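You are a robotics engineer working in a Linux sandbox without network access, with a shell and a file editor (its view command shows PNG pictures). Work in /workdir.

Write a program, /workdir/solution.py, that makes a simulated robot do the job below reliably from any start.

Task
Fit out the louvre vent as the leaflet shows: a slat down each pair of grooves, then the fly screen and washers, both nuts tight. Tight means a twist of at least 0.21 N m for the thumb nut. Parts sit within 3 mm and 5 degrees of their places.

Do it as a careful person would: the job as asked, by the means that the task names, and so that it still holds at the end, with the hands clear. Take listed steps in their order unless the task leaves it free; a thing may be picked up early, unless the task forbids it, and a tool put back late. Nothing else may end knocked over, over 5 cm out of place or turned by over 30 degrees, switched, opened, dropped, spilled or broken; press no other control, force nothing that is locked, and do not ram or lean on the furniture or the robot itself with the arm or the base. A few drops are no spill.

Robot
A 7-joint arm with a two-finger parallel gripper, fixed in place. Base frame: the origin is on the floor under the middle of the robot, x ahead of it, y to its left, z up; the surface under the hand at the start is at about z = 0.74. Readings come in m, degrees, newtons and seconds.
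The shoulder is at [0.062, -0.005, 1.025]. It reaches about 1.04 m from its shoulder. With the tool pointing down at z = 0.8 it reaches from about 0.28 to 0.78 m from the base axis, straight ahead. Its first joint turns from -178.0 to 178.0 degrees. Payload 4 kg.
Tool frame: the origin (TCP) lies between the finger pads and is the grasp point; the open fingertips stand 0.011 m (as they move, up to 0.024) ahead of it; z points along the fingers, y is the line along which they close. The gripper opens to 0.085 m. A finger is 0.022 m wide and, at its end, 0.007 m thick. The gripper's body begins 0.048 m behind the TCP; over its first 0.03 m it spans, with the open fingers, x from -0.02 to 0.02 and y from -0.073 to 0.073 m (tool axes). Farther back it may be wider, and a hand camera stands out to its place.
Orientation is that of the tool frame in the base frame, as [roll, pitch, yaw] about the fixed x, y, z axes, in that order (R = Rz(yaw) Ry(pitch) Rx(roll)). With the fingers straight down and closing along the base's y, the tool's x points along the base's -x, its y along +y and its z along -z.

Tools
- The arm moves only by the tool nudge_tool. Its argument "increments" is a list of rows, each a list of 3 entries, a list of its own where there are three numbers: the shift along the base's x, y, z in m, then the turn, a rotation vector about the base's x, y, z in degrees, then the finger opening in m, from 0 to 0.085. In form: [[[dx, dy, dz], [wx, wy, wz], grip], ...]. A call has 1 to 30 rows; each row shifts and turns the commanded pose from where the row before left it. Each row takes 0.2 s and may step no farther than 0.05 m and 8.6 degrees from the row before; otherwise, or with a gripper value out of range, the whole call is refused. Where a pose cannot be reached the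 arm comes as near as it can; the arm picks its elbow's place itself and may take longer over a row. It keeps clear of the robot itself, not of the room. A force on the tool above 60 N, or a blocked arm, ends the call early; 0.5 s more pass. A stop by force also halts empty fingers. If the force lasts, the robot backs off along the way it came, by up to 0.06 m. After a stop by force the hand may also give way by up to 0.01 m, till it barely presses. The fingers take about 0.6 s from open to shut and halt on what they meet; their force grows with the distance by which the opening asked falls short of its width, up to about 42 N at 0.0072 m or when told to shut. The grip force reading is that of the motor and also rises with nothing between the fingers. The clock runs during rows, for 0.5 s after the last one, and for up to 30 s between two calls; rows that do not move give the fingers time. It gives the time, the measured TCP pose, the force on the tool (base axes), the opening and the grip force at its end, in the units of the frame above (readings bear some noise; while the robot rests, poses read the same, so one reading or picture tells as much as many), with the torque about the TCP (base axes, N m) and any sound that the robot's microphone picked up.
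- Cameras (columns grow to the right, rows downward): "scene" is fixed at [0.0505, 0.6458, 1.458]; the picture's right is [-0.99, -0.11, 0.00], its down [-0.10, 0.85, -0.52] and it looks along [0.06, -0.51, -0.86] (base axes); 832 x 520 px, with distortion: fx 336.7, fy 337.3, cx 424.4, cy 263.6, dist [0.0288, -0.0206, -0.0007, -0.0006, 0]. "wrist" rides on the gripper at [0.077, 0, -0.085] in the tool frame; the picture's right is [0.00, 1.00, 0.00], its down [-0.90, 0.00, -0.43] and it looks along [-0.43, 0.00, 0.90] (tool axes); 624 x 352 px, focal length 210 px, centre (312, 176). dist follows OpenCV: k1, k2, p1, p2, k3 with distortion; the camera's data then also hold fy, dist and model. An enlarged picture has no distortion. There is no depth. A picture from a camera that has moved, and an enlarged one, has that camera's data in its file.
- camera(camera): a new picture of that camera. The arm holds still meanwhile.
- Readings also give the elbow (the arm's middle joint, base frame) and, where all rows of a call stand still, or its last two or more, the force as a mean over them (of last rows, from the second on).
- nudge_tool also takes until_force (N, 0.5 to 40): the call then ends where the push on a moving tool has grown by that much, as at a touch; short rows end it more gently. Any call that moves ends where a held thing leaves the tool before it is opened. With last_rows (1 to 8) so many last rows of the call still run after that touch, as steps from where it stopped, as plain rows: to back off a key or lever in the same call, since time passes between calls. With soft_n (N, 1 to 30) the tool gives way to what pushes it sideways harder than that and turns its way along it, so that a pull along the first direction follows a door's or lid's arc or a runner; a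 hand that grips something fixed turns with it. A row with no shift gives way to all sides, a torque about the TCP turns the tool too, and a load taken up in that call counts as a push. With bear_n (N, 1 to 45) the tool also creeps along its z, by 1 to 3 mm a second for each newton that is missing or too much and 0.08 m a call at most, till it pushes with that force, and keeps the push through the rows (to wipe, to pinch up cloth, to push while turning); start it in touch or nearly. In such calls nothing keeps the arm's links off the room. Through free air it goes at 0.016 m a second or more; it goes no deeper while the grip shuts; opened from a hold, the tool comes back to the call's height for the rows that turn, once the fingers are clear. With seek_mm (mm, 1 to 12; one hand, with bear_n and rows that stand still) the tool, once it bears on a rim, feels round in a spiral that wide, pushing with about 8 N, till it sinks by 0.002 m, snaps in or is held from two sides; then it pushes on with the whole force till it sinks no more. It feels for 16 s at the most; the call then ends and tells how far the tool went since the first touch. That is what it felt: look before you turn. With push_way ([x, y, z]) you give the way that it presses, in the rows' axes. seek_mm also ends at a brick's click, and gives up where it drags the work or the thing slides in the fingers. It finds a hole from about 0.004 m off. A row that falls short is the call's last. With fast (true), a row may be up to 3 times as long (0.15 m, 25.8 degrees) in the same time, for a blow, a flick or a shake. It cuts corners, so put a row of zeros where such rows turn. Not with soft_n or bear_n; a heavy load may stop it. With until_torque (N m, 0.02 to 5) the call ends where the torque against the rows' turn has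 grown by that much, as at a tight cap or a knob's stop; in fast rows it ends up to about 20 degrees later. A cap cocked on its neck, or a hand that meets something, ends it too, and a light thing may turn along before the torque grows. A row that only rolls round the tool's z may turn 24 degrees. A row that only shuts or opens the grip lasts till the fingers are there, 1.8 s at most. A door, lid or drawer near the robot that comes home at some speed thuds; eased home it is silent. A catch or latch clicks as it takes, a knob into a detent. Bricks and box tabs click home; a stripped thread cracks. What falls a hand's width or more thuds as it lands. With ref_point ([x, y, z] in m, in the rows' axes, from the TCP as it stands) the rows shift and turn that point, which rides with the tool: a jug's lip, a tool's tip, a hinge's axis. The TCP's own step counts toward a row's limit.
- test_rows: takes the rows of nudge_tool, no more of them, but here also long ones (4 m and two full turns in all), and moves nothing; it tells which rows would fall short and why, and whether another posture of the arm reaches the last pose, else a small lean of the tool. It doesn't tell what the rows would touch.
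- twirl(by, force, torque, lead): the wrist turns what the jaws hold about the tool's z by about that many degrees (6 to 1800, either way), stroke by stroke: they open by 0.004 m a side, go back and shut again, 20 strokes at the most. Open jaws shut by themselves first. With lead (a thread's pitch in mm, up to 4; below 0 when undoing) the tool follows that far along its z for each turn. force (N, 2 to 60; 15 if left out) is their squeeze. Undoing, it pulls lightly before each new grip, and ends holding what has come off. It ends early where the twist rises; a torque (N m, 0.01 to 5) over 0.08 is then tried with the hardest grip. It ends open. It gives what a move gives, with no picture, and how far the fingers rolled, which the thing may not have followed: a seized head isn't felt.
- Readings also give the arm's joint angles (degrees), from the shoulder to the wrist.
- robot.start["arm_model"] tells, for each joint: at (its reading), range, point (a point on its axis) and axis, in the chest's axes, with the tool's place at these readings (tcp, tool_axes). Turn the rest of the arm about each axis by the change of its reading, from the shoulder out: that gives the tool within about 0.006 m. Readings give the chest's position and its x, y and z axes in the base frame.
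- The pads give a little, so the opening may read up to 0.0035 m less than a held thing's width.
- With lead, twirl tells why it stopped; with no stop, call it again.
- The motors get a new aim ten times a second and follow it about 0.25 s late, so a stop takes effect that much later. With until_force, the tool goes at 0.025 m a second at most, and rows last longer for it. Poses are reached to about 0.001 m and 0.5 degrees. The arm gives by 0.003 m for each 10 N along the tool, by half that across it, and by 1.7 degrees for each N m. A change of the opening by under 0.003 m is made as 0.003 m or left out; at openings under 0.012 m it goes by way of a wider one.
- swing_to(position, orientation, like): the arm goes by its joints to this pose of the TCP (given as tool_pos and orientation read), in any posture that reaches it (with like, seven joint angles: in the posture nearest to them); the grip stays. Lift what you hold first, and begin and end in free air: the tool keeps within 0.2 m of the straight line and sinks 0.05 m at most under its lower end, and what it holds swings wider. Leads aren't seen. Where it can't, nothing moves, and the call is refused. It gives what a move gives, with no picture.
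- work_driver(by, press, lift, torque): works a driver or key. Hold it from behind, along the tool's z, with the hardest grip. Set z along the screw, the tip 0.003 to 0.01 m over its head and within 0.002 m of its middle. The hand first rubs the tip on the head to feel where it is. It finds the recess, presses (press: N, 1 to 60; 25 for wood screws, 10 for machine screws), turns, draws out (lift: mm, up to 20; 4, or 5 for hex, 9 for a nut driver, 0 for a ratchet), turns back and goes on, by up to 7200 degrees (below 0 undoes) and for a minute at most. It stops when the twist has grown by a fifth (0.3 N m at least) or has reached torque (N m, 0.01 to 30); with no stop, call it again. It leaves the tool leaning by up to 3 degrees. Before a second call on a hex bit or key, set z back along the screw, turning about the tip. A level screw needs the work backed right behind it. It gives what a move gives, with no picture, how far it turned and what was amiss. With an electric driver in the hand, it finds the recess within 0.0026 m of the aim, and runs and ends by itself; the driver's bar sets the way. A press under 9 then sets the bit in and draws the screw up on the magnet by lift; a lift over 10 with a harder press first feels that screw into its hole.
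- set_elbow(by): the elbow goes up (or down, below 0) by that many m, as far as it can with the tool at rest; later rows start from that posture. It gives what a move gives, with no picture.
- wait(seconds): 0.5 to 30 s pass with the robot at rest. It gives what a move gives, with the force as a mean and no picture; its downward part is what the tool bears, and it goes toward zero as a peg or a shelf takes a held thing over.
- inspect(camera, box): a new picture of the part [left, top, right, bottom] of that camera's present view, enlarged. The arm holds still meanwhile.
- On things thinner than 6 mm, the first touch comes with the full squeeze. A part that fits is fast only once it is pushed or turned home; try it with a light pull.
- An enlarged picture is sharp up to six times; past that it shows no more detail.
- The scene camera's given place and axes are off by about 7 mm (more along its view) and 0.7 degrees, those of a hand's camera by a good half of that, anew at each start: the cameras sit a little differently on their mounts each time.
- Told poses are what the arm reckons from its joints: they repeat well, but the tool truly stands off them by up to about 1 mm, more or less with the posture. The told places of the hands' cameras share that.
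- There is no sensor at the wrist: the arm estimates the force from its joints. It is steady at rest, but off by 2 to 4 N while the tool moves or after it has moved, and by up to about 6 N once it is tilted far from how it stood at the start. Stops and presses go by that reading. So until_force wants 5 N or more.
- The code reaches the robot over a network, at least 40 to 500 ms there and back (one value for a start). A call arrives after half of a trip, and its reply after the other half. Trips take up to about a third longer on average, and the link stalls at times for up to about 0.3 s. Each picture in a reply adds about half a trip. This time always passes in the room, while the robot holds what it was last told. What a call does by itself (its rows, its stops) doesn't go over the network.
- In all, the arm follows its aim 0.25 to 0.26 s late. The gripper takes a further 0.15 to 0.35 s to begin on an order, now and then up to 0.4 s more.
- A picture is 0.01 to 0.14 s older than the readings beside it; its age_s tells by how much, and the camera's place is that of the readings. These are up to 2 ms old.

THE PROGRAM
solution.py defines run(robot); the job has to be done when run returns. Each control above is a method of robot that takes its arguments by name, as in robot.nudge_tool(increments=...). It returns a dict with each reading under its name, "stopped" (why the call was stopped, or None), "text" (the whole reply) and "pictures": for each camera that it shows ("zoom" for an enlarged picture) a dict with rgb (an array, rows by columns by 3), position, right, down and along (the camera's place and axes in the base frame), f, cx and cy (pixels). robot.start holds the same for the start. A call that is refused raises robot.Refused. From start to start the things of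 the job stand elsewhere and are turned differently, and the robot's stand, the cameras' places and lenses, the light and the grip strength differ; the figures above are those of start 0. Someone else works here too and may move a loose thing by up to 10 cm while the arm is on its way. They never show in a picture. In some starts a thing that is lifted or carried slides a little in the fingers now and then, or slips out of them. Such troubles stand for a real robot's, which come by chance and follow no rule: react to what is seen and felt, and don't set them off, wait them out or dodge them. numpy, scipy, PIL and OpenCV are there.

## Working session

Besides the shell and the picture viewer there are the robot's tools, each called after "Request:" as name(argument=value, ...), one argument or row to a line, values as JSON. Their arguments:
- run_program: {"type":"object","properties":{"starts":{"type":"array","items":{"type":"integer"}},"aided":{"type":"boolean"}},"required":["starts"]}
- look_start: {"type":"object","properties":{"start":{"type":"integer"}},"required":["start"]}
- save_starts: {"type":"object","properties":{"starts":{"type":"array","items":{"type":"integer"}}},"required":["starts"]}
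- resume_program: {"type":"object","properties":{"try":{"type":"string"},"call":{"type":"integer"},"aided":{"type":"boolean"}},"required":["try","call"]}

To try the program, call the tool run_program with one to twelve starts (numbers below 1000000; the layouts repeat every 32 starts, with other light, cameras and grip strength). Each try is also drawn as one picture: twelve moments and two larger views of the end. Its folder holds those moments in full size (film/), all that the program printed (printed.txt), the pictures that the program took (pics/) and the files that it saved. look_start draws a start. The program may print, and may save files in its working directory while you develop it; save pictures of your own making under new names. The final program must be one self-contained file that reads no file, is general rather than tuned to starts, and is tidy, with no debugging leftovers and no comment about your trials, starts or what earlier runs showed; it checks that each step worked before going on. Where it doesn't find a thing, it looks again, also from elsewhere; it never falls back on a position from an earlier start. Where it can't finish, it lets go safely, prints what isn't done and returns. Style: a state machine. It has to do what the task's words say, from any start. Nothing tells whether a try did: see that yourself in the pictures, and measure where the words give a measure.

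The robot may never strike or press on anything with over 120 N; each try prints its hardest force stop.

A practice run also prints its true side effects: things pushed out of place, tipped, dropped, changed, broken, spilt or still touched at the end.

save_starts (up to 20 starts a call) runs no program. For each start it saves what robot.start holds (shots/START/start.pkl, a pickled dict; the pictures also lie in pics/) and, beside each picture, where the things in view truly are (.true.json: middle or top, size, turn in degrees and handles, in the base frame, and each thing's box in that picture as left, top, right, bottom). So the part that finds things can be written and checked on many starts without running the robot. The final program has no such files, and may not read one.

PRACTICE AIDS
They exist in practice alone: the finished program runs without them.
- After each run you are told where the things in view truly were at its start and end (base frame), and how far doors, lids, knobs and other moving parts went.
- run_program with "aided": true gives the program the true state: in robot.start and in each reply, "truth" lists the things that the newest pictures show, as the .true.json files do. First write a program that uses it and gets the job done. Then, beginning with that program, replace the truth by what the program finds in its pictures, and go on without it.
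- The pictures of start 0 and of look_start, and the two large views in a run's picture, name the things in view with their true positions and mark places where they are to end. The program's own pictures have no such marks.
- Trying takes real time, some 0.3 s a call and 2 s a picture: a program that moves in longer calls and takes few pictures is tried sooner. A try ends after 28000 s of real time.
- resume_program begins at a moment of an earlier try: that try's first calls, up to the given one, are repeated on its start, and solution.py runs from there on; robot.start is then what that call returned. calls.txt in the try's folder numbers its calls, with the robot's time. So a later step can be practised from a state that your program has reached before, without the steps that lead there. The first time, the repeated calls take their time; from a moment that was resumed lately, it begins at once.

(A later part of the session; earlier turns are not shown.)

Request:
run_program(
  starts=[0,1,6,7,8,10,14,17,20,24,26,29],
  aided=true,
)

```text
start 0: the program ran to its end; ended at 97 s after 48 calls; force stops 0; side effects: none; picture: runs/007_start0/film.png
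truly, at the start (base frame, m): louvre slat middle [0.312, 0.433, 0.775], turned -93.0 degrees; louvre slat middle [0.358, 0.43, 0.775], turned -93.0 degrees; louvre slat middle [0.404, 0.428, 0.775], turned -93.0 degrees; louvre slat middle [0.45, 0.426, 0.775], turned -93.0 degrees; louvre slat middle [0.496, 0.423, 0.775], turned -93.0 degrees; louvre slat middle [0.542, 0.421, 0.775], turned -93.0 degrees; fly screen middle [0.444, -0.16, 0.755], turned -94.0 degrees; rubber washer middle [0.668, -0.256, 0.744], turned 113.0 degrees; rubber washer middle [0.636, 0.091, 0.744], turned 62.0 degrees; thumb nut middle [0.684, -0.162, 0.748], turned -6.0 degrees; thumb nut middle [0.663, -0.037, 0.748], turned -91.0 degrees; louvre frame middle [0.45, 0.15, 0.782], turned -90.0 degrees; slat rack middle [0.427, 0.427, 0.753], turned -93.0 degrees; leaflet middle [0.78, 0.228, 0.873], turned -86.0 degrees
truly, at the end (base frame, m): louvre slat middle [0.312, 0.433, 0.775], turned -93.0 degrees; louvre slat middle [0.358, 0.43, 0.775], turned -93.0 degrees; louvre slat middle [0.404, 0.428, 0.775], turned -93.0 degrees; louvre slat middle [0.45, 0.426, 0.775], turned -93.0 degrees; louvre slat middle [0.496, 0.423, 0.775], turned -93.0 degrees; louvre slat middle [0.542, 0.421, 0.775], turned -93.0 degrees; fly screen middle [0.444, -0.16, 0.755], turned -94.0 degrees; rubber washer middle [0.668, -0.256, 0.744], turned 113.0 degrees; rubber washer middle [0.636, 0.091, 0.744], turned 62.0 degrees; thumb nut middle [0.684, -0.162, 0.748], turned -6.0 degrees; thumb nut middle [0.663, -0.037, 0.748], turned -91.0 degrees; louvre frame middle [0.45, 0.15, 0.782], turned -90.0 degrees; leaflet middle [0.78, 0.228, 0.873], turned -86.0 degrees
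refused it found no way there; nothing moved [ 24.9  26.3 -17.1  59.9   7.5  94.8 140.4] [135.  26. 122. 107. -37.  67.  39.]
9.2 dq 6.0 travel 139.0 slack 50.0 None
12.1 dq 6.8 travel 25.0 slack 46.0 None
22.1 dq 2.2 travel 167.0 slack 36.0 None
25.3 dq 0.3 travel 32.0 slack 45.0 None
29.4 dq 1.0 travel 51.0 slack 35.0 None
36.9 dq 1.0 travel 118.0 slack 57.0 None
39.0 dq 0.4 travel 14.0 slack 49.0 None
skip [0.39030726 0.09030726 0.86366412] -12.277380012218032
44.6 dq 1.6 travel 80.0 slack 49.0 None
48.9 dq 1.9 travel 54.0 slack 54.0 None
52.5 dq 0.1 travel 41.0 slack 42.0 None
56.8 dq 1.5 travel 52.0 slack 35.0 None
64.8 dq 0.6 travel 130.0 slack 46.0 None
67.5 dq 1.5 travel 26.0 slack 39.0 None
69.8 dq 2.0 travel 17.0 slack 41.0 None
72.7 dq 0.9 travel 29.0 slack 36.0 None
75.7 dq 0.7 travel 28.0 slack 34.0 None
78.7 dq 1.7 travel 40.0 slack 37.0 None
82.6 dq 2.9 travel 41.0 slack 35.0 None
85.3 dq 2.4 travel 35.0 slack 35.0 None
88.6 dq 3.5 travel 22.0 slack 45.0 None
90.4 dq 3.0 travel 18.0 slack 36.0 None
93.6 dq 3.3 travel 20.0 slack 36.0 None
96.1 dq 2.6 travel 33.0 slack 35.0 None

start 1: the program ran to its end; ended at 94 s after 51 calls; force stops 0; side effects: none; picture: runs/007_start1/film.png
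truly, at the start (base frame, m): louvre slat middle [0.428, 0.331, 0.775], turned -89.0 degrees; louvre slat middle [0.474, 0.331, 0.775], turned -89.0 degrees; louvre slat middle [0.52, 0.332, 0.775], turned -89.0 degrees; louvre slat middle [0.566, 0.333, 0.775], turned -89.0 degrees; louvre slat middle [0.612, 0.334, 0.775], turned -89.0 degrees; louvre slat middle [0.658, 0.335, 0.775], turned -89.0 degrees; fly screen middle [0.472, -0.271, 0.755], turned -174.0 degrees; rubber washer middle [0.723, 0.014, 0.744], turned -65.0 degrees; rubber washer middle [0.723, -0.098, 0.744], turned -22.0 degrees; thumb nut middle [0.646, -0.287, 0.748], turned 137.0 degrees; thumb nut middle [0.721, -0.038, 0.748], turned 56.0 degrees
truly, at the end (base frame, m): louvre slat middle [0.428, 0.331, 0.775], turned -89.0 degrees; louvre slat middle [0.474, 0.331, 0.775], turned -89.0 degrees; louvre slat middle [0.52, 0.332, 0.775], turned -89.0 degrees; louvre slat middle [0.566, 0.333, 0.775], turned -89.0 degrees; louvre slat middle [0.612, 0.334, 0.775], turned -89.0 degrees; louvre slat middle [0.658, 0.335, 0.775], turned -89.0 degrees; fly screen middle [0.472, -0.271, 0.755], turned -174.0 degrees; rubber washer middle [0.723, 0.014, 0.744], turned -65.0 degrees; rubber washer middle [0.723, -0.098, 0.744], turned -22.0 degrees; thumb nut middle [0.646, -0.287, 0.748], turned 137.0 degrees; thumb nut middle [0.721, -0.038, 0.748], turned 56.0 degrees; leaflet middle [0.863, -0.015, 0.873], turned -91.0 degrees; louvre frame middle [0.5, 0.05, 0.782], turned -90.0 degrees; slat rack middle [0.543, 0.333, 0.753], turned -89.0 degrees
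8.5 dq 6.4 travel 146.0 slack 40.0 None
10.8 dq 8.7 travel 18.0 slack 46.0 None
13.4 dq 8.3 travel 29.0 slack 40.0 None
20.2 dq 0.9 travel 127.0 slack 45.0 None
23.2 dq 0.6 travel 38.0 slack 48.0 None
27.3 dq 0.9 travel 62.0 slack 38.0 None
34.9 dq 1.0 travel 130.0 slack 58.0 None
36.6 dq 0.9 travel 14.0 slack 45.0 None
43.3 dq 1.5 travel 111.0 slack 18.0 None
50.4 dq 2.2 travel 106.0 slack 49.0 None
53.7 dq 0.7 travel 45.0 slack 52.0 None
56.5 dq 3.1 travel 34.0 slack 57.0 None
58.8 dq 2.8 travel 29.0 slack 46.0 None
65.8 dq 0.5 travel 117.0 slack 46.0 None
68.4 dq 0.3 travel 19.0 slack 43.0 None
70.7 dq 0.5 travel 28.0 slack 48.0 None
73.2 dq 0.5 travel 33.0 slack 41.0 None
76.0 dq 1.5 travel 22.0 slack 33.0 None
80.0 dq 2.1 travel 49.0 slack 37.0 None
82.3 dq 3.1 travel 18.0 slack 42.0 None
83.7 dq 3.1 travel 15.0 slack 34.0 None
86.3 dq 2.6 travel 24.0 slack 36.0 None
88.8 dq 3.9 travel 37.0 slack 37.0 None
91.8 dq 3.5 travel 18.0 slack 42.0 None
93.7 dq 3.2 travel 21.0 slack 37.0 None

start 6: the program ran to its end; ended at 75 s after 47 calls; force stops 0; side effects: none; picture: runs/007_start6/film.png
truly, at the start (base frame, m): louvre slat middle [0.319, 0.304, 0.775], turned -99.0 degrees; louvre slat middle [0.365, 0.297, 0.775], turned -99.0 degrees; louvre slat middle [0.41, 0.29, 0.775], turned -99.0 degrees; louvre slat middle [0.456, 0.283, 0.775], turned -99.0 degrees; louvre slat middle [0.501, 0.276, 0.775], turned -99.0 degrees; louvre slat middle [0.547, 0.269, 0.775], turned -99.0 degrees; fly screen middle [0.379, -0.335, 0.755], turned -67.0 degrees; rubber washer middle [0.609, -0.225, 0.744], turned -47.0 degrees; rubber washer middle [0.663, -0.241, 0.744], turned 4.0 degrees; thumb nut middle [0.665, -0.407, 0.748], turned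 -56.0 degrees; thumb nut middle [0.608, -0.174, 0.748], turned -118.0 degrees; louvre frame middle [0.4, 0.0, 0.782], turned -90.0 degrees
truly, at the end (base frame, m): louvre slat middle [0.319, 0.304, 0.775], turned -99.0 degrees; louvre slat middle [0.365, 0.297, 0.775], turned -99.0 degrees; louvre slat middle [0.41, 0.29, 0.775], turned -99.0 degrees; louvre slat middle [0.456, 0.283, 0.775], turned -99.0 degrees; louvre slat middle [0.501, 0.276, 0.775], turned -99.0 degrees; louvre slat middle [0.547, 0.269, 0.775], turned -99.0 degrees; fly screen middle [0.379, -0.335, 0.755], turned -67.0 degrees; rubber washer middle [0.609, -0.225, 0.744], turned -47.0 degrees; rubber washer middle [0.663, -0.241, 0.744], turned 4.0 degrees; thumb nut middle [0.665, -0.407, 0.748], turned -56.0 degrees; thumb nut middle [0.608, -0.174, 0.748], turned -118.0 degrees; louvre frame middle [0.4, 0.0, 0.782], turned -90.0 degrees; leaflet middle [0.74, 0.088, 0.873], turned -88.0 degrees
8.6 dq 6.2 travel 153.0 slack 40.0 None
10.5 dq 8.3 travel 18.0 slack 46.0 None
12.9 dq 8.8 travel 29.0 slack 40.0 None
19.9 dq 0.2 travel 126.0 slack 40.0 None
23.4 dq 1.2 travel 52.0 slack 41.0 None
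skip [0.34030726 0.05969274 0.86366412] 4.624189436193149
28.4 dq 1.4 travel 83.0 slack 53.0 None
29.9 dq 0.7 travel 16.0 slack 55.0 None
skip [ 0.34030726 -0.05969274  0.86366412] 4.566915817422455
35.0 dq 1.2 travel 84.0 slack 41.0 None
38.4 dq 1.3 travel 51.0 slack 40.0 None
41.4 dq 3.7 travel 45.0 slack 43.0 None
44.9 dq 1.5 travel 53.0 slack 32.0 None
50.0 dq 2.3 travel 85.0 slack 35.0 None
52.5 dq 2.7 travel 38.0 slack 37.0 None
54.9 dq 1.5 travel 16.0 slack 35.0 None
56.8 dq 2.2 travel 26.0 slack 38.0 None
59.7 dq 2.2 travel 27.0 slack 38.0 None
61.7 dq 2.6 travel 23.0 slack 35.0 None
63.9 dq 2.0 travel 24.0 slack 37.0 None
65.5 dq 1.2 travel 13.0 slack 37.0 None
68.4 dq 1.7 travel 25.0 slack 35.0 None
69.8 dq 1.4 travel 10.0 slack 41.0 None
72.3 dq 2.3 travel 33.0 slack 38.0 None
74.3 dq 2.7 travel 24.0 slack 35.0 None

start 7: the program ran to its end; ended at 89 s after 50 calls; force stops 0; side effects: none; picture: runs/007_start7/film.png
truly, at the start (base frame, m): louvre slat middle [0.336, 0.282, 0.775], turned -71.0 degrees; louvre slat middle [0.38, 0.297, 0.775], turned -71.0 degrees; louvre slat middle [0.423, 0.312, 0.775], turned -71.0 degrees; louvre slat middle [0.467, 0.327, 0.775], turned -71.0 degrees; louvre slat middle [0.51, 0.342, 0.775], turned -71.0 degrees; louvre slat middle [0.553, 0.358, 0.775], turned -71.0 degrees; fly screen middle [0.432, -0.326, 0.755], turned -107.0 degrees; rubber washer middle [0.636, -0.304, 0.744], turned 15.0 degrees; rubber washer middle [0.724, -0.394, 0.744], turned 130.0 degrees; thumb nut middle [0.627, -0.165, 0.748], turned -103.0 degrees; thumb nut middle [0.625, -0.234, 0.748], turned 22.0 degrees; slat rack middle [0.445, 0.32, 0.753], turned -71.0 degrees; louvre frame middle [0.45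, 0.0, 0.782], turned -90.0 degrees
truly, at the end (base frame, m): louvre slat middle [0.336, 0.282, 0.775], turned -71.0 degrees; louvre slat middle [0.38, 0.297, 0.775], turned -71.0 degrees; louvre slat middle [0.423, 0.312, 0.775], turned -71.0 degrees; louvre slat middle [0.467, 0.327, 0.775], turned -71.0 degrees; louvre slat middle [0.51, 0.342, 0.775], turned -71.0 degrees; louvre slat middle [0.553, 0.358, 0.775], turned -71.0 degrees; fly screen middle [0.432, -0.326, 0.755], turned -107.0 degrees; rubber washer middle [0.636, -0.304, 0.744], turned 15.0 degrees; rubber washer middle [0.724, -0.394, 0.744], turned 130.0 degrees; thumb nut middle [0.627, -0.165, 0.748], turned -103.0 degrees; thumb nut middle [0.625, -0.234, 0.748], turned 22.0 degrees; louvre frame middle [0.45, 0.0, 0.782], turned -90.0 degrees; leaflet middle [0.779, 0.026, 0.873], turned -92.0 degrees
refused it found no way there; nothing moved [ 39.3  12.5  -5.7  78.7   1.2  88.8 135.1] [135.  26. 122. 107. -37.  67.  39.]
8.0 dq 6.2 travel 128.0 slack 50.0 None
10.2 dq 7.3 travel 25.0 slack 46.0 None
15.7 dq 2.7 travel 94.0 slack 44.0 None
18.2 dq 2.4 travel 36.0 slack 56.0 None
26.3 dq 0.5 travel 98.0 slack 16.0 None
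32.7 dq 2.2 travel 110.0 slack 56.0 None
34.2 dq 0.6 travel 15.0 slack 51.0 None
41.3 dq 0.7 travel 110.0 slack 16.0 None
47.9 dq 1.6 travel 108.0 slack 44.0 None
51.1 dq 0.7 travel 47.0 slack 44.0 None
53.5 dq 0.6 travel 37.0 slack 57.0 None
55.6 dq 2.6 travel 27.0 slack 44.0 None
63.0 dq 1.3 travel 130.0 slack 41.0 None
64.7 dq 2.9 travel 20.0 slack 40.0 None
67.1 dq 0.6 travel 28.0 slack 46.0 None
69.3 dq 1.7 travel 28.0 slack 41.0 None
71.4 dq 0.2 travel 10.0 slack 31.0 None
76.1 dq 2.7 travel 67.0 slack 37.0 None
78.7 dq 1.7 travel 31.0 slack 49.0 None
80.1 dq 1.2 travel 14.0 slack 36.0 None
82.8 dq 3.9 travel 41.0 slack 36.0 None
85.1 dq 2.7 travel 34.0 slack 35.0 None
87.1 dq 2.8 travel 18.0 slack 44.0 None
88.8 dq 2.6 travel 20.0 slack 35.0 None

start 8: the program ran to its end; ended at 101 s after 49 calls; force stops 0; side effects: none; picture: runs/007_start8/film.png
truly, at the start (base frame, m): louvre slat middle [0.313, 0.475, 0.775], turned -69.0 degrees; louvre slat middle [0.356, 0.492, 0.775], turned -69.0 degrees; louvre slat middle [0.399, 0.508, 0.775], turned -69.0 degrees; louvre slat middle [0.442, 0.525, 0.775], turned -69.0 degrees; louvre slat middle [0.485, 0.541, 0.775], turned -69.0 degrees; louvre slat middle [0.528, 0.557, 0.775], turned -69.0 degrees; fly screen middle [0.405, -0.176, 0.755], turned 79.0 degrees; rubber washer middle [0.597, -0.119, 0.744], turned 24.0 degrees; rubber washer middle [0.642, 0.24, 0.744], turned -123.0 degrees; thumb nut middle [0.759, -0.108, 0.748], turned -158.0 degrees; thumb nut middle [0.637, 0.018, 0.748], turned -146.0 degrees; louvre frame middle [0.45, 0.2, 0.782], turned -90.0 degrees; leaflet middle [0.822, 0.196, 0.873], turned -91.0 degrees
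truly, at the end (base frame, m): louvre slat middle [0.313, 0.475, 0.775], turned -69.0 degrees; louvre slat middle [0.356, 0.492, 0.775], turned -69.0 degrees; louvre slat middle [0.399, 0.508, 0.775], turned -69.0 degrees; louvre slat middle [0.442, 0.525, 0.775], turned -69.0 degrees; louvre slat middle [0.485, 0.541, 0.775], turned -69.0 degrees; louvre slat middle [0.528, 0.557, 0.775], turned -69.0 degrees; fly screen middle [0.405, -0.176, 0.755], turned 79.0 degrees; rubber washer middle [0.597, -0.119, 0.744], turned 24.0 degrees; rubber washer middle [0.642, 0.24, 0.744], turned -123.0 degrees; thumb nut middle [0.759, -0.108, 0.748], turned -158.0 degrees; thumb nut middle [0.637, 0.018, 0.748], turned -146.0 degrees; louvre frame middle [0.45, 0.2, 0.782], turned -90.0 degrees; leaflet middle [0.822, 0.196, 0.873], turned -91.0 degrees
12.0 dq 6.1 travel 160.0 slack 36.0 None
14.9 dq 3.8 travel 41.0 slack 37.0 None
18.2 dq 4.4 travel 49.0 slack 37.0 None
26.1 dq 2.4 travel 148.0 slack 28.0 None
29.3 dq 1.4 travel 41.0 slack 36.0 None
33.5 dq 0.8 travel 65.0 slack 47.0 None
42.3 dq 0.5 travel 128.0 slack 58.0 None
44.2 dq 1.1 travel 14.0 slack 48.0 None
skip [0.39030726 0.14030726 0.86366412] -14.438121053404814
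49.5 dq 1.9 travel 79.0 slack 51.0 None
53.6 dq 2.5 travel 55.0 slack 51.0 None
56.6 dq 1.8 travel 39.0 slack 57.0 None
59.2 dq 1.4 travel 24.0 slack 48.0 None
66.3 dq 0.9 travel 114.0 slack 49.0 None
68.8 dq 1.3 travel 25.0 slack 40.0 None
70.9 dq 0.7 travel 15.0 slack 41.0 None
73.6 dq 1.3 travel 30.0 slack 35.0 None
76.3 dq 0.5 travel 13.0 slack 23.0 None
82.1 dq 1.7 travel 82.0 slack 34.0 None
85.5 dq 2.8 travel 34.0 slack 40.0 None
87.4 dq 3.5 travel 22.0 slack 36.0 None
91.7 dq 0.6 travel 51.0 slack 37.0 None
94.4 dq 3.5 travel 38.0 slack 36.0 None
97.6 dq 3.5 travel 29.0 slack 35.0 None
100.2 dq 2.7 travel 35.0 slack 35.0 None

start 10: the program ran to its end; ended at 99 s after 51 calls; force stops 0; side effects: none; picture: runs/007_start10/film.png
truly, at the start (base frame, m): louvre slat middle [0.493, -0.032, 0.775], turned -112.0 degrees; louvre slat middle [0.536, -0.049, 0.775], turned -112.0 degrees; louvre slat middle [0.579, -0.066, 0.775], turned -112.0 degrees; louvre slat middle [0.621, -0.083, 0.775], turned -112.0 degrees; louvre slat middle [0.664, -0.099, 0.775], turned -112.0 degrees; louvre slat middle [0.707, -0.116, 0.775], turned -112.0 degrees; fly screen middle [0.063, -0.555, 0.755], turned 58.0 degrees; rubber washer middle [0.207, -0.435, 0.744], turned -86.0 degrees; rubber washer middle [0.359, -0.515, 0.744], turned 73.0 degrees; thumb nut middle [0.24, -0.398, 0.748], turned 42.0 degrees; thumb nut middle [0.258, -0.716, 0.748], turned -53.0 degrees; louvre frame middle [0.353, -0.283, 0.782], turned -135.0 degrees; slat rack middle [0.6, -0.074, 0.753], turned -112.0 degrees
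truly, at the end (base frame, m): louvre slat middle [0.493, -0.032, 0.775], turned -112.0 degrees; louvre slat middle [0.536, -0.049, 0.775], turned -112.0 degrees; louvre slat middle [0.579, -0.066, 0.775], turned -112.0 degrees; louvre slat middle [0.621, -0.083, 0.775], turned -112.0 degrees; louvre slat middle [0.664, -0.099, 0.775], turned -112.0 degrees; louvre slat middle [0.707, -0.116, 0.775], turned -112.0 degrees; fly screen middle [0.063, -0.555, 0.755], turned 58.0 degrees; rubber washer middle [0.207, -0.435, 0.744], turned -86.0 degrees; rubber washer middle [0.359, -0.515, 0.744], turned 73.0 degrees; thumb nut middle [0.24, -0.398, 0.748], turned 42.0 degrees; thumb nut middle [0.258, -0.716, 0.748], turned -53.0 degrees; leaflet middle [0.516, -0.587, 0.873], turned -145.0 degrees; louvre frame middle [0.353, -0.286, 0.782], turned -135.0 degrees
8.6 dq 5.8 travel 148.0 slack 40.0 None
10.5 dq 8.7 travel 19.0 slack 46.0 None
12.9 dq 8.3 travel 29.0 slack 40.0 None
19.7 dq 1.8 travel 127.0 slack 45.0 None
22.8 dq 0.3 travel 45.0 slack 46.0 None
27.5 dq 2.5 travel 76.0 slack 22.0 None
36.0 dq 1.1 travel 150.0 slack 57.0 None
37.5 dq 0.7 travel 15.0 slack 49.0 None
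44.0 dq 1.1 travel 110.0 slack 18.0 None
51.2 dq 0.3 travel 110.0 slack 46.0 None
54.4 dq 1.8 travel 45.0 slack 46.0 None
57.0 dq 1.3 travel 42.0 slack 48.0 None
58.8 dq 2.1 travel 18.0 slack 49.0 None
65.9 dq 1.9 travel 125.0 slack 43.0 None
67.6 dq 0.9 travel 21.0 slack 41.0 None
70.1 dq 1.6 travel 29.0 slack 48.0 None
71.9 dq 1.7 travel 19.0 slack 46.0 None
76.1 dq 5.1 travel 73.0 slack 34.0 None
79.1 dq 1.7 travel 47.0 slack 24.0 None
82.7 dq 1.6 travel 50.0 slack 37.0 None
85.0 dq 2.4 travel 31.0 slack 35.0 None
87.5 dq 5.1 travel 27.0 slack 30.0 None
91.2 dq 2.7 travel 59.0 slack 16.0 None
96.7 dq 0.9 travel 89.0 slack 43.0 None
98.4 dq 0.9 travel 19.0 slack 34.0 None

start 14: the program ran to its end; ended at 78 s after 50 calls; force stops 0; side effects: none; picture: runs/007_start14/film.png
truly, at the start (base frame, m): louvre slat middle [0.401, 0.33, 0.775], turned -82.0 degrees; louvre slat middle [0.447, 0.337, 0.775], turned -82.0 degrees; louvre slat middle [0.493, 0.343, 0.775], turned -82.0 degrees; louvre slat middle [0.538, 0.349, 0.775], turned -82.0 degrees; louvre slat middle [0.584, 0.355, 0.775], turned -82.0 degrees; louvre slat middle [0.629, 0.362, 0.775], turned -82.0 degrees; fly screen middle [0.546, -0.313, 0.755], turned 103.0 degrees; rubber washer middle [0.762, 0.115, 0.744], turned -72.0 degrees; rubber washer middle [0.769, -0.236, 0.744], turned 154.0 degrees; thumb nut middle [0.784, -0.303, 0.748], turned -165.0 degrees; thumb nut middle [0.778, -0.088, 0.748], turned -113.0 degrees; slat rack middle [0.515, 0.346, 0.753], turned -82.0 degrees
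truly, at the end (base frame, m): louvre slat middle [0.401, 0.33, 0.775], turned -82.0 degrees; louvre slat middle [0.447, 0.337, 0.775], turned -82.0 degrees; louvre slat middle [0.493, 0.343, 0.775], turned -82.0 degrees; louvre slat middle [0.538, 0.349, 0.775], turned -82.0 degrees; louvre slat middle [0.584, 0.355, 0.775], turned -82.0 degrees; louvre slat middle [0.629, 0.362, 0.775], turned -82.0 degrees; fly screen middle [0.546, -0.313, 0.755], turned 103.0 degrees; rubber washer middle [0.762, 0.115, 0.744], turned -72.0 degrees; rubber washer middle [0.769, -0.236, 0.744], turned 154.0 degrees; thumb nut middle [0.784, -0.303, 0.748], turned -165.0 degrees; thumb nut middle [0.778, -0.088, 0.748], turned -113.0 degrees; leaflet middle [0.916, 0.076, 0.873], turned -91.0 degrees; louvre frame middle [0.55, 0.05, 0.782], turned -90.0 degrees
refused it found no way there; nothing moved [ 54.3  15.1  -3.7  75.2   1.   89.5 122. ] [135.  26. 122. 107. -37.  67.  39.]
8.0 dq 5.9 travel 126.0 slack 50.0 None
9.9 dq 6.5 travel 24.0 slack 46.0 None
18.5 dq 2.1 travel 154.0 slack 42.0 None
21.0 dq 0.7 travel 33.0 slack 53.0 None
25.4 dq 1.9 travel 70.0 slack 37.0 None
32.8 dq 0.5 travel 131.0 slack 54.0 None
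34.4 dq 0.1 travel 15.0 slack 39.0 None
41.6 dq 0.7 travel 116.0 slack 34.0 None
45.5 dq 1.7 travel 69.0 slack 37.0 None
48.1 dq 0.8 travel 40.0 slack 38.0 None
50.4 dq 1.4 travel 29.0 slack 34.0 None
52.1 dq 1.5 travel 18.0 slack 44.0 None
58.4 dq 1.1 travel 107.0 slack 54.0 None
60.2 dq 0.9 travel 22.0 slack 47.0 None
61.8 dq 0.7 travel 15.0 slack 54.0 None
63.9 dq 0.6 travel 28.0 slack 48.0 None
66.6 dq 0.9 travel 43.0 slack 36.0 None
67.9 dq 1.2 travel 11.0 slack 25.0 None
70.1 dq 1.1 travel 28.0 slack 40.0 None
71.3 dq 2.0 travel 10.0 slack 30.0 None
73.2 dq 0.6 travel 15.0 slack 45.0 None
74.4 dq 0.9 travel 10.0 slack 36.0 None
76.3 dq 0.3 travel 19.0 slack 37.0 None
77.6 dq 0.7 travel 11.0 slack 27.0 None

start 17: the program ran to its end; ended at 87 s after 48 calls; force stops 0; side effects: none; picture: runs/007_start17/film.png
truly, at the start (base frame, m): louvre slat middle [0.374, 0.392, 0.775], turned -66.0 degrees; louvre slat middle [0.416, 0.41, 0.775], turned -66.0 degrees; louvre slat middle [0.459, 0.429, 0.775], turned -66.0 degrees; louvre slat middle [0.501, 0.447, 0.775], turned -66.0 degrees; louvre slat middle [0.543, 0.465, 0.775], turned -66.0 degrees; louvre slat middle [0.585, 0.484, 0.775], turned -66.0 degrees; fly screen middle [0.416, -0.21, 0.755], turned -102.0 degrees; rubber washer middle [0.634, -0.127, 0.744], turned -19.0 degrees; rubber washer middle [0.636, 0.248, 0.744], turned -128.0 degrees; thumb nut middle [0.574, -0.021, 0.748], turned -121.0 degrees; thumb nut middle [0.628, -0.287, 0.748], turned -102.0 degrees; louvre frame middle [0.45, 0.15, 0.782], turned -90.0 degrees; slat rack middle [0.48, 0.438, 0.753], turned -66.0 degrees; leaflet middle [0.79, 0.183, 0.873], turned -87.0 degrees
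truly, at the end (base frame, m): louvre slat middle [0.374, 0.392, 0.775], turned -66.0 degrees; louvre slat middle [0.416, 0.41, 0.775], turned -66.0 degrees; louvre slat middle [0.459, 0.429, 0.775], turned -66.0 degrees; louvre slat middle [0.501, 0.447, 0.775], turned -66.0 degrees; louvre slat middle [0.543, 0.465, 0.775], turned -66.0 degrees; louvre slat middle [0.585, 0.484, 0.775], turned -66.0 degrees; fly screen middle [0.416, -0.21, 0.755], turned -102.0 degrees; rubber washer middle [0.634, -0.127, 0.744], turned -19.0 degrees; rubber washer middle [0.636, 0.248, 0.744], turned -128.0 degrees; thumb nut middle [0.574, -0.021, 0.748], turned -121.0 degrees; thumb nut middle [0.628, -0.287, 0.748], turned -102.0 degrees
refused it found no way there; nothing moved [  2.   16.5 -34.2  76.3   9.2  89.8 144.9] [135.  26. 122. 107. -37.  67.  39.]
9.6 dq 6.0 travel 156.0 slack 50.0 None
12.0 dq 6.4 travel 25.0 slack 46.0 None
21.3 dq 1.9 travel 167.0 slack 36.0 None
24.1 dq 0.5 travel 32.0 slack 45.0 None
27.7 dq 0.9 travel 51.0 slack 35.0 None
34.7 dq 0.6 travel 118.0 slack 57.0 None
36.4 dq 1.6 travel 14.0 slack 49.0 None
skip [0.39030726 0.09030726 0.86366412] -12.260592878481361
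41.5 dq 0.6 travel 80.0 slack 49.0 None
45.2 dq 0.9 travel 53.0 slack 54.0 None
48.1 dq 3.1 travel 38.0 slack 49.0 None
50.2 dq 0.8 travel 20.0 slack 58.0 None
57.2 dq 0.3 travel 117.0 slack 46.0 None
59.5 dq 1.3 travel 26.0 slack 39.0 None
61.5 dq 2.1 travel 17.0 slack 41.0 None
63.8 dq 2.3 travel 29.0 slack 36.0 None
65.7 dq 0.8 travel 16.0 slack 25.0 None
70.3 dq 1.5 travel 78.0 slack 35.0 None
73.5 dq 3.2 travel 35.0 slack 37.0 None
75.8 dq 3.4 travel 32.0 slack 36.0 None
78.3 dq 4.8 travel 25.0 slack 37.0 None
80.9 dq 2.8 travel 37.0 slack 34.0 None
84.7 dq 2.5 travel 42.0 slack 38.0 None
86.8 dq 2.8 travel 29.0 slack 36.0 None

start 20: the program ran to its end; ended at 96 s after 50 calls; force stops 0; side effects: none; picture: runs/007_start20/film.png
truly, at the start (base frame, m): louvre slat middle [0.413, 0.459, 0.775], turned -93.0 degrees; louvre slat middle [0.459, 0.457, 0.775], turned -93.0 degrees; louvre slat middle [0.505, 0.455, 0.775], turned -93.0 degrees; louvre slat middle [0.551, 0.453, 0.775], turned -93.0 degrees; louvre slat middle [0.596, 0.451, 0.775], turned -93.0 degrees; louvre slat middle [0.642, 0.449, 0.775], turned -93.0 degrees; fly screen middle [0.506, -0.241, 0.755], turned 1.0 degrees; rubber washer middle [0.572, -0.017, 0.744], turned 85.0 degrees; rubber washer middle [0.72, -0.094, 0.744], turned -6.0 degrees; thumb nut middle [0.762, -0.319, 0.748], turned 136.0 degrees; thumb nut middle [0.669, -0.091, 0.748], turned 89.0 degrees; slat rack middle [0.528, 0.454, 0.753], turned -93.0 degrees; louvre frame middle [0.55, 0.15, 0.782], turned -90.0 degrees
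truly, at the end (base frame, m): louvre slat middle [0.413, 0.459, 0.775], turned -93.0 degrees; louvre slat middle [0.459, 0.457, 0.775], turned -93.0 degrees; louvre slat middle [0.505, 0.455, 0.775], turned -93.0 degrees; louvre slat middle [0.551, 0.453, 0.775], turned -93.0 degrees; louvre slat middle [0.596, 0.451, 0.775], turned -93.0 degrees; louvre slat middle [0.642, 0.449, 0.775], turned -93.0 degrees; fly screen middle [0.506, -0.241, 0.755], turned 1.0 degrees; rubber washer middle [0.572, -0.017, 0.744], turned 85.0 degrees; rubber washer middle [0.72, -0.094, 0.744], turned -6.0 degrees; thumb nut middle [0.762, -0.319, 0.748], turned 136.0 degrees; thumb nut middle [0.669, -0.091, 0.748], turned 89.0 degrees; louvre frame middle [0.55, 0.15, 0.782], turned -90.0 degrees; leaflet middle [0.86, 0.203, 0.873], turned -91.0 degrees
refused it found no way there; nothing moved [ 55.   14.7   0.8  75.6  -0.2  89.6 125.7] [135.  26. 122. 107. -37.  67.  39.]
8.0 dq 5.8 travel 121.0 slack 50.0 None
10.3 dq 6.5 travel 24.0 slack 46.0 None
19.1 dq 1.1 travel 152.0 slack 35.0 None
21.7 dq 2.2 travel 28.0 slack 54.0 None
25.8 dq 0.9 travel 59.0 slack 42.0 None
32.7 dq 0.7 travel 115.0 slack 52.0 None
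34.6 dq 0.4 travel 15.0 slack 37.0 None
41.4 dq 2.2 travel 112.0 slack 22.0 None
47.5 dq 0.6 travel 97.0 slack 57.0 None
50.8 dq 2.2 travel 42.0 slack 56.0 None
54.0 dq 2.9 travel 36.0 slack 51.0 None
56.9 dq 3.7 travel 35.0 slack 37.0 None
63.3 dq 0.8 travel 106.0 slack 55.0 None
65.6 dq 0.4 travel 23.0 slack 47.0 None
68.4 dq 1.8 travel 20.0 slack 50.0 None
71.9 dq 1.0 travel 33.0 slack 42.0 None
74.2 dq 1.0 travel 26.0 slack 21.0 None
79.4 dq 2.9 travel 88.0 slack 34.0 None
83.4 dq 2.4 travel 48.0 slack 39.0 None
85.5 dq 2.8 travel 27.0 slack 37.0 None
88.5 dq 1.2 travel 29.0 slack 48.0 None
90.1 dq 1.3 travel 10.0 slack 38.0 None
93.1 dq 3.1 travel 37.0 slack 37.0 None
95.5 dq 2.8 travel 31.0 slack 35.0 None

start 24: the program ran to its end; ended at 79 s after 45 calls; force stops 0; side effects: none; picture: runs/007_start24/film.png
truly, at the start (base frame, m): louvre slat middle [0.325, 0.404, 0.775], turned -73.0 degrees; louvre slat middle [0.369, 0.418, 0.775], turned -73.0 degrees; louvre slat middle [0.413, 0.431, 0.775], turned -73.0 degrees; louvre slat middle [0.457, 0.444, 0.775], turned -73.0 degrees; louvre slat middle [0.501, 0.458, 0.775], turned -73.0 degrees; louvre slat middle [0.545, 0.471, 0.775], turned -73.0 degrees; fly screen middle [0.464, -0.27, 0.755], turned -25.0 degrees; rubber washer middle [0.407, -0.047, 0.744], turned 156.0 degrees; rubber washer middle [0.725, -0.038, 0.744], turned -64.0 degrees; thumb nut middle [0.565, -0.049, 0.748], turned -43.0 degrees; thumb nut middle [0.646, -0.051, 0.748], turned -1.0 degrees; louvre frame middle [0.45, 0.15, 0.782], turned -90.0 degrees
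truly, at the end (base frame, m): louvre slat middle [0.325, 0.404, 0.775], turned -73.0 degrees; louvre slat middle [0.369, 0.418, 0.775], turned -73.0 degrees; louvre slat middle [0.413, 0.431, 0.775], turned -73.0 degrees; louvre slat middle [0.457, 0.444, 0.775], turned -73.0 degrees; louvre slat middle [0.501, 0.458, 0.775], turned -73.0 degrees; louvre slat middle [0.545, 0.471, 0.775], turned -73.0 degrees; fly screen middle [0.464, -0.27, 0.755], turned -25.0 degrees; rubber washer middle [0.407, -0.047, 0.744], turned 156.0 degrees; rubber washer middle [0.725, -0.038, 0.744], turned -64.0 degrees; thumb nut middle [0.565, -0.049, 0.748], turned -43.0 degrees; thumb nut middle [0.646, -0.051, 0.748], turned -1.0 degrees; louvre frame middle [0.45, 0.15, 0.782], turned -90.0 degrees; leaflet middle [0.746, 0.216, 0.873], turned -87.0 degrees
8.7 dq 5.7 travel 147.0 slack 40.0 None
10.9 dq 8.8 travel 19.0 slack 46.0 None
13.5 dq 7.9 travel 29.0 slack 40.0 None
20.9 dq 1.4 travel 127.0 slack 36.0 None
23.5 dq 0.5 travel 33.0 slack 45.0 None
27.1 dq 1.0 travel 51.0 slack 35.0 None
34.0 dq 1.2 travel 117.0 slack 57.0 None
35.7 dq 0.4 travel 14.0 slack 49.0 None
skip [0.39030726 0.09030726 0.86366412] -12.162372975706148
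40.8 dq 0.9 travel 80.0 slack 49.0 None
44.4 dq 1.1 travel 53.0 slack 54.0 None
47.0 dq 1.7 travel 37.0 slack 57.0 None
49.4 dq 2.9 travel 28.0 slack 47.0 None
56.4 dq 0.5 travel 119.0 slack 46.0 None
58.5 dq 1.1 travel 26.0 slack 39.0 None
61.0 dq 0.4 travel 16.0 slack 42.0 None
63.0 dq 0.8 travel 22.0 slack 40.0 None
skip [ 0.34420324 -0.04254962  0.94018849] 2.081899827212169
skip [ 0.37420324 -0.04254962  0.84018849] -13.320981795867851
64.9 dq 1.6 travel 19.0 slack 33.0 None
68.8 dq 3.4 travel 49.0 slack 37.0 None
71.3 dq 5.4 travel 32.0 slack 36.0 None
74.1 dq 3.8 travel 34.0 slack 34.0 None
76.9 dq 2.2 travel 32.0 slack 42.0 None
78.5 dq 3.9 travel 18.0 slack 35.0 None

start 26: the program ran to its end; ended at 96 s after 50 calls; force stops 0; side effects: none; picture: runs/007_start26/film.png
truly, at the start (base frame, m): louvre slat middle [0.453, 0.376, 0.775], turned -64.0 degrees; louvre slat middle [0.495, 0.397, 0.775], turned -64.0 degrees; louvre slat middle [0.536, 0.417, 0.775], turned -64.0 degrees; louvre slat middle [0.578, 0.437, 0.775], turned -64.0 degrees; louvre slat middle [0.619, 0.457, 0.775], turned -64.0 degrees; louvre slat middle [0.66, 0.477, 0.775], turned -64.0 degrees; fly screen middle [0.517, -0.214, 0.755], turned -90.0 degrees; rubber washer middle [0.747, -0.005, 0.744], turned 35.0 degrees; rubber washer middle [0.767, 0.076, 0.744], turned 89.0 degrees; thumb nut middle [0.73, -0.304, 0.748], turned 83.0 degrees; thumb nut middle [0.708, -0.105, 0.748], turned -41.0 degrees; slat rack middle [0.557, 0.427, 0.753], turned -64.0 degrees; louvre frame middle [0.55, 0.1, 0.782], turned -90.0 degrees
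truly, at the end (base frame, m): louvre slat middle [0.453, 0.376, 0.775], turned -64.0 degrees; louvre slat middle [0.66, 0.477, 0.775], turned -64.0 degrees; fly screen middle [0.517, -0.214, 0.755], turned -90.0 degrees; rubber washer middle [0.747, -0.005, 0.744], turned 35.0 degrees; rubber washer middle [0.767, 0.076, 0.744], turned 89.0 degrees; thumb nut middle [0.73, -0.304, 0.748], turned 83.0 degrees; thumb nut middle [0.708, -0.105, 0.748], turned -41.0 degrees; louvre frame middle [0.55, 0.1, 0.782], turned -90.0 degrees; leaflet middle [0.904, 0.069, 0.873], turned -93.0 degrees
refused it found no way there; nothing moved [ 34.3  25.7  -6.4  59.9   2.9  94.4 140.1] [135.  26. 122. 107. -37.  67.  39.]
8.6 dq 6.1 travel 129.0 slack 50.0 None
11.2 dq 6.8 travel 25.0 slack 46.0 None
20.3 dq 2.0 travel 156.0 slack 38.0 None
23.2 dq 1.1 travel 30.0 slack 53.0 None
27.6 dq 1.5 travel 63.0 slack 40.0 None
35.1 dq 1.2 travel 123.0 slack 53.0 None
37.1 dq 1.4 travel 15.0 slack 39.0 None
44.2 dq 2.1 travel 114.0 slack 26.0 None
50.9 dq 1.1 travel 106.0 slack 56.0 None
54.2 dq 0.7 travel 42.0 slack 53.0 None
57.2 dq 1.9 travel 38.0 slack 37.0 None
59.2 dq 2.3 travel 14.0 slack 47.0 None
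66.1 dq 0.6 travel 112.0 slack 54.0 None
68.4 dq 0.7 travel 24.0 slack 47.0 None
70.7 dq 1.2 travel 20.0 slack 51.0 None
73.7 dq 2.1 travel 38.0 slack 42.0 None
76.6 dq 1.0 travel 18.0 slack 34.0 None
80.8 dq 1.5 travel 50.0 slack 35.0 None
83.4 dq 2.8 travel 12.0 slack 45.0 None
84.9 dq 2.1 travel 10.0 slack 36.0 None
88.2 dq 1.7 travel 30.0 slack 41.0 None
89.8 dq 2.6 travel 16.0 slack 33.0 None
93.1 dq 1.3 travel 19.0 slack 36.0 None
95.5 dq 3.5 travel 32.0 slack 37.0 None

start 29: the program ran to its end; ended at 83 s after 48 calls; force stops 0; side effects: none; picture: runs/007_start29/film.png
truly, at the start (base frame, m): louvre slat middle [0.4, 0.568, 0.775], turned -114.0 degrees; louvre slat middle [0.442, 0.549, 0.775], turned -114.0 degrees; louvre slat middle [0.484, 0.53, 0.775], turned -114.0 degrees; louvre slat middle [0.526, 0.511, 0.775], turned -114.0 degrees; louvre slat middle [0.568, 0.492, 0.775], turned -114.0 degrees; louvre slat middle [0.61, 0.474, 0.775], turned -114.0 degrees; fly screen middle [0.447, -0.133, 0.755], turned 179.0 degrees; rubber washer middle [0.618, -0.144, 0.744], turned 82.0 degrees; rubber washer middle [0.664, -0.041, 0.744], turned 164.0 degrees; thumb nut middle [0.641, 0.3, 0.748], turned -134.0 degrees; thumb nut middle [0.663, -0.193, 0.748], turned 26.0 degrees
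truly, at the end (base frame, m): louvre slat middle [0.4, 0.568, 0.775], turned -114.0 degrees; louvre slat middle [0.442, 0.549, 0.775], turned -114.0 degrees; louvre slat middle [0.484, 0.53, 0.775], turned -114.0 degrees; louvre slat middle [0.526, 0.511, 0.775], turned -114.0 degrees; louvre slat middle [0.568, 0.492, 0.775], turned -114.0 degrees; louvre slat middle [0.61, 0.474, 0.775], turned -114.0 degrees; fly screen middle [0.447, -0.133, 0.755], turned 179.0 degrees; rubber washer middle [0.618, -0.144, 0.744], turned 82.0 degrees; rubber washer middle [0.664, -0.041, 0.744], turned 164.0 degrees; thumb nut middle [0.641, 0.3, 0.748], turned -134.0 degrees; thumb nut middle [0.663, -0.193, 0.748], turned 26.0 degrees; leaflet middle [0.798, 0.201, 0.873], turned -90.0 degrees; louvre frame middle [0.45, 0.2, 0.782], turned -90.0 degrees
refused it found no way there; nothing moved [ 73.1   5.6  -0.5  86.9   0.   87.4 106.4] [135.  26. 122. 107. -37.  67.  39.]
7.9 dq 5.9 travel 123.0 slack 50.0 None
10.1 dq 7.0 travel 25.0 slack 46.0 None
19.2 dq 1.9 travel 166.0 slack 37.0 None
21.9 dq 0.7 travel 34.0 slack 46.0 None
25.0 dq 2.1 travel 45.0 slack 38.0 None
31.4 dq 1.7 travel 108.0 slack 58.0 None
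32.9 dq 1.4 travel 14.0 slack 48.0 None
skip [0.39030726 0.14030726 0.86366412] -14.521775021839744
37.7 dq 1.3 travel 80.0 slack 51.0 None
41.3 dq 2.0 travel 54.0 slack 51.0 None
45.8 dq 2.5 travel 70.0 slack 38.0 None
50.2 dq 2.4 travel 71.0 slack 36.0 None
56.3 dq 0.7 travel 103.0 slack 49.0 None
58.3 dq 1.6 travel 24.0 slack 40.0 None
59.9 dq 0.7 travel 16.0 slack 41.0 None
62.0 dq 0.7 travel 27.0 slack 36.0 None
63.6 dq 1.0 travel 11.0 slack 25.0 None
68.2 dq 2.8 travel 79.0 slack 35.0 None
70.4 dq 2.5 travel 20.0 slack 43.0 None
72.1 dq 2.8 travel 21.0 slack 35.0 None
74.8 dq 2.6 travel 31.0 slack 38.0 None
77.1 dq 2.6 travel 29.0 slack 37.0 None
80.2 dq 2.6 travel 46.0 slack 38.0 None
82.3 dq 3.1 travel 29.0 slack 36.0 None
```

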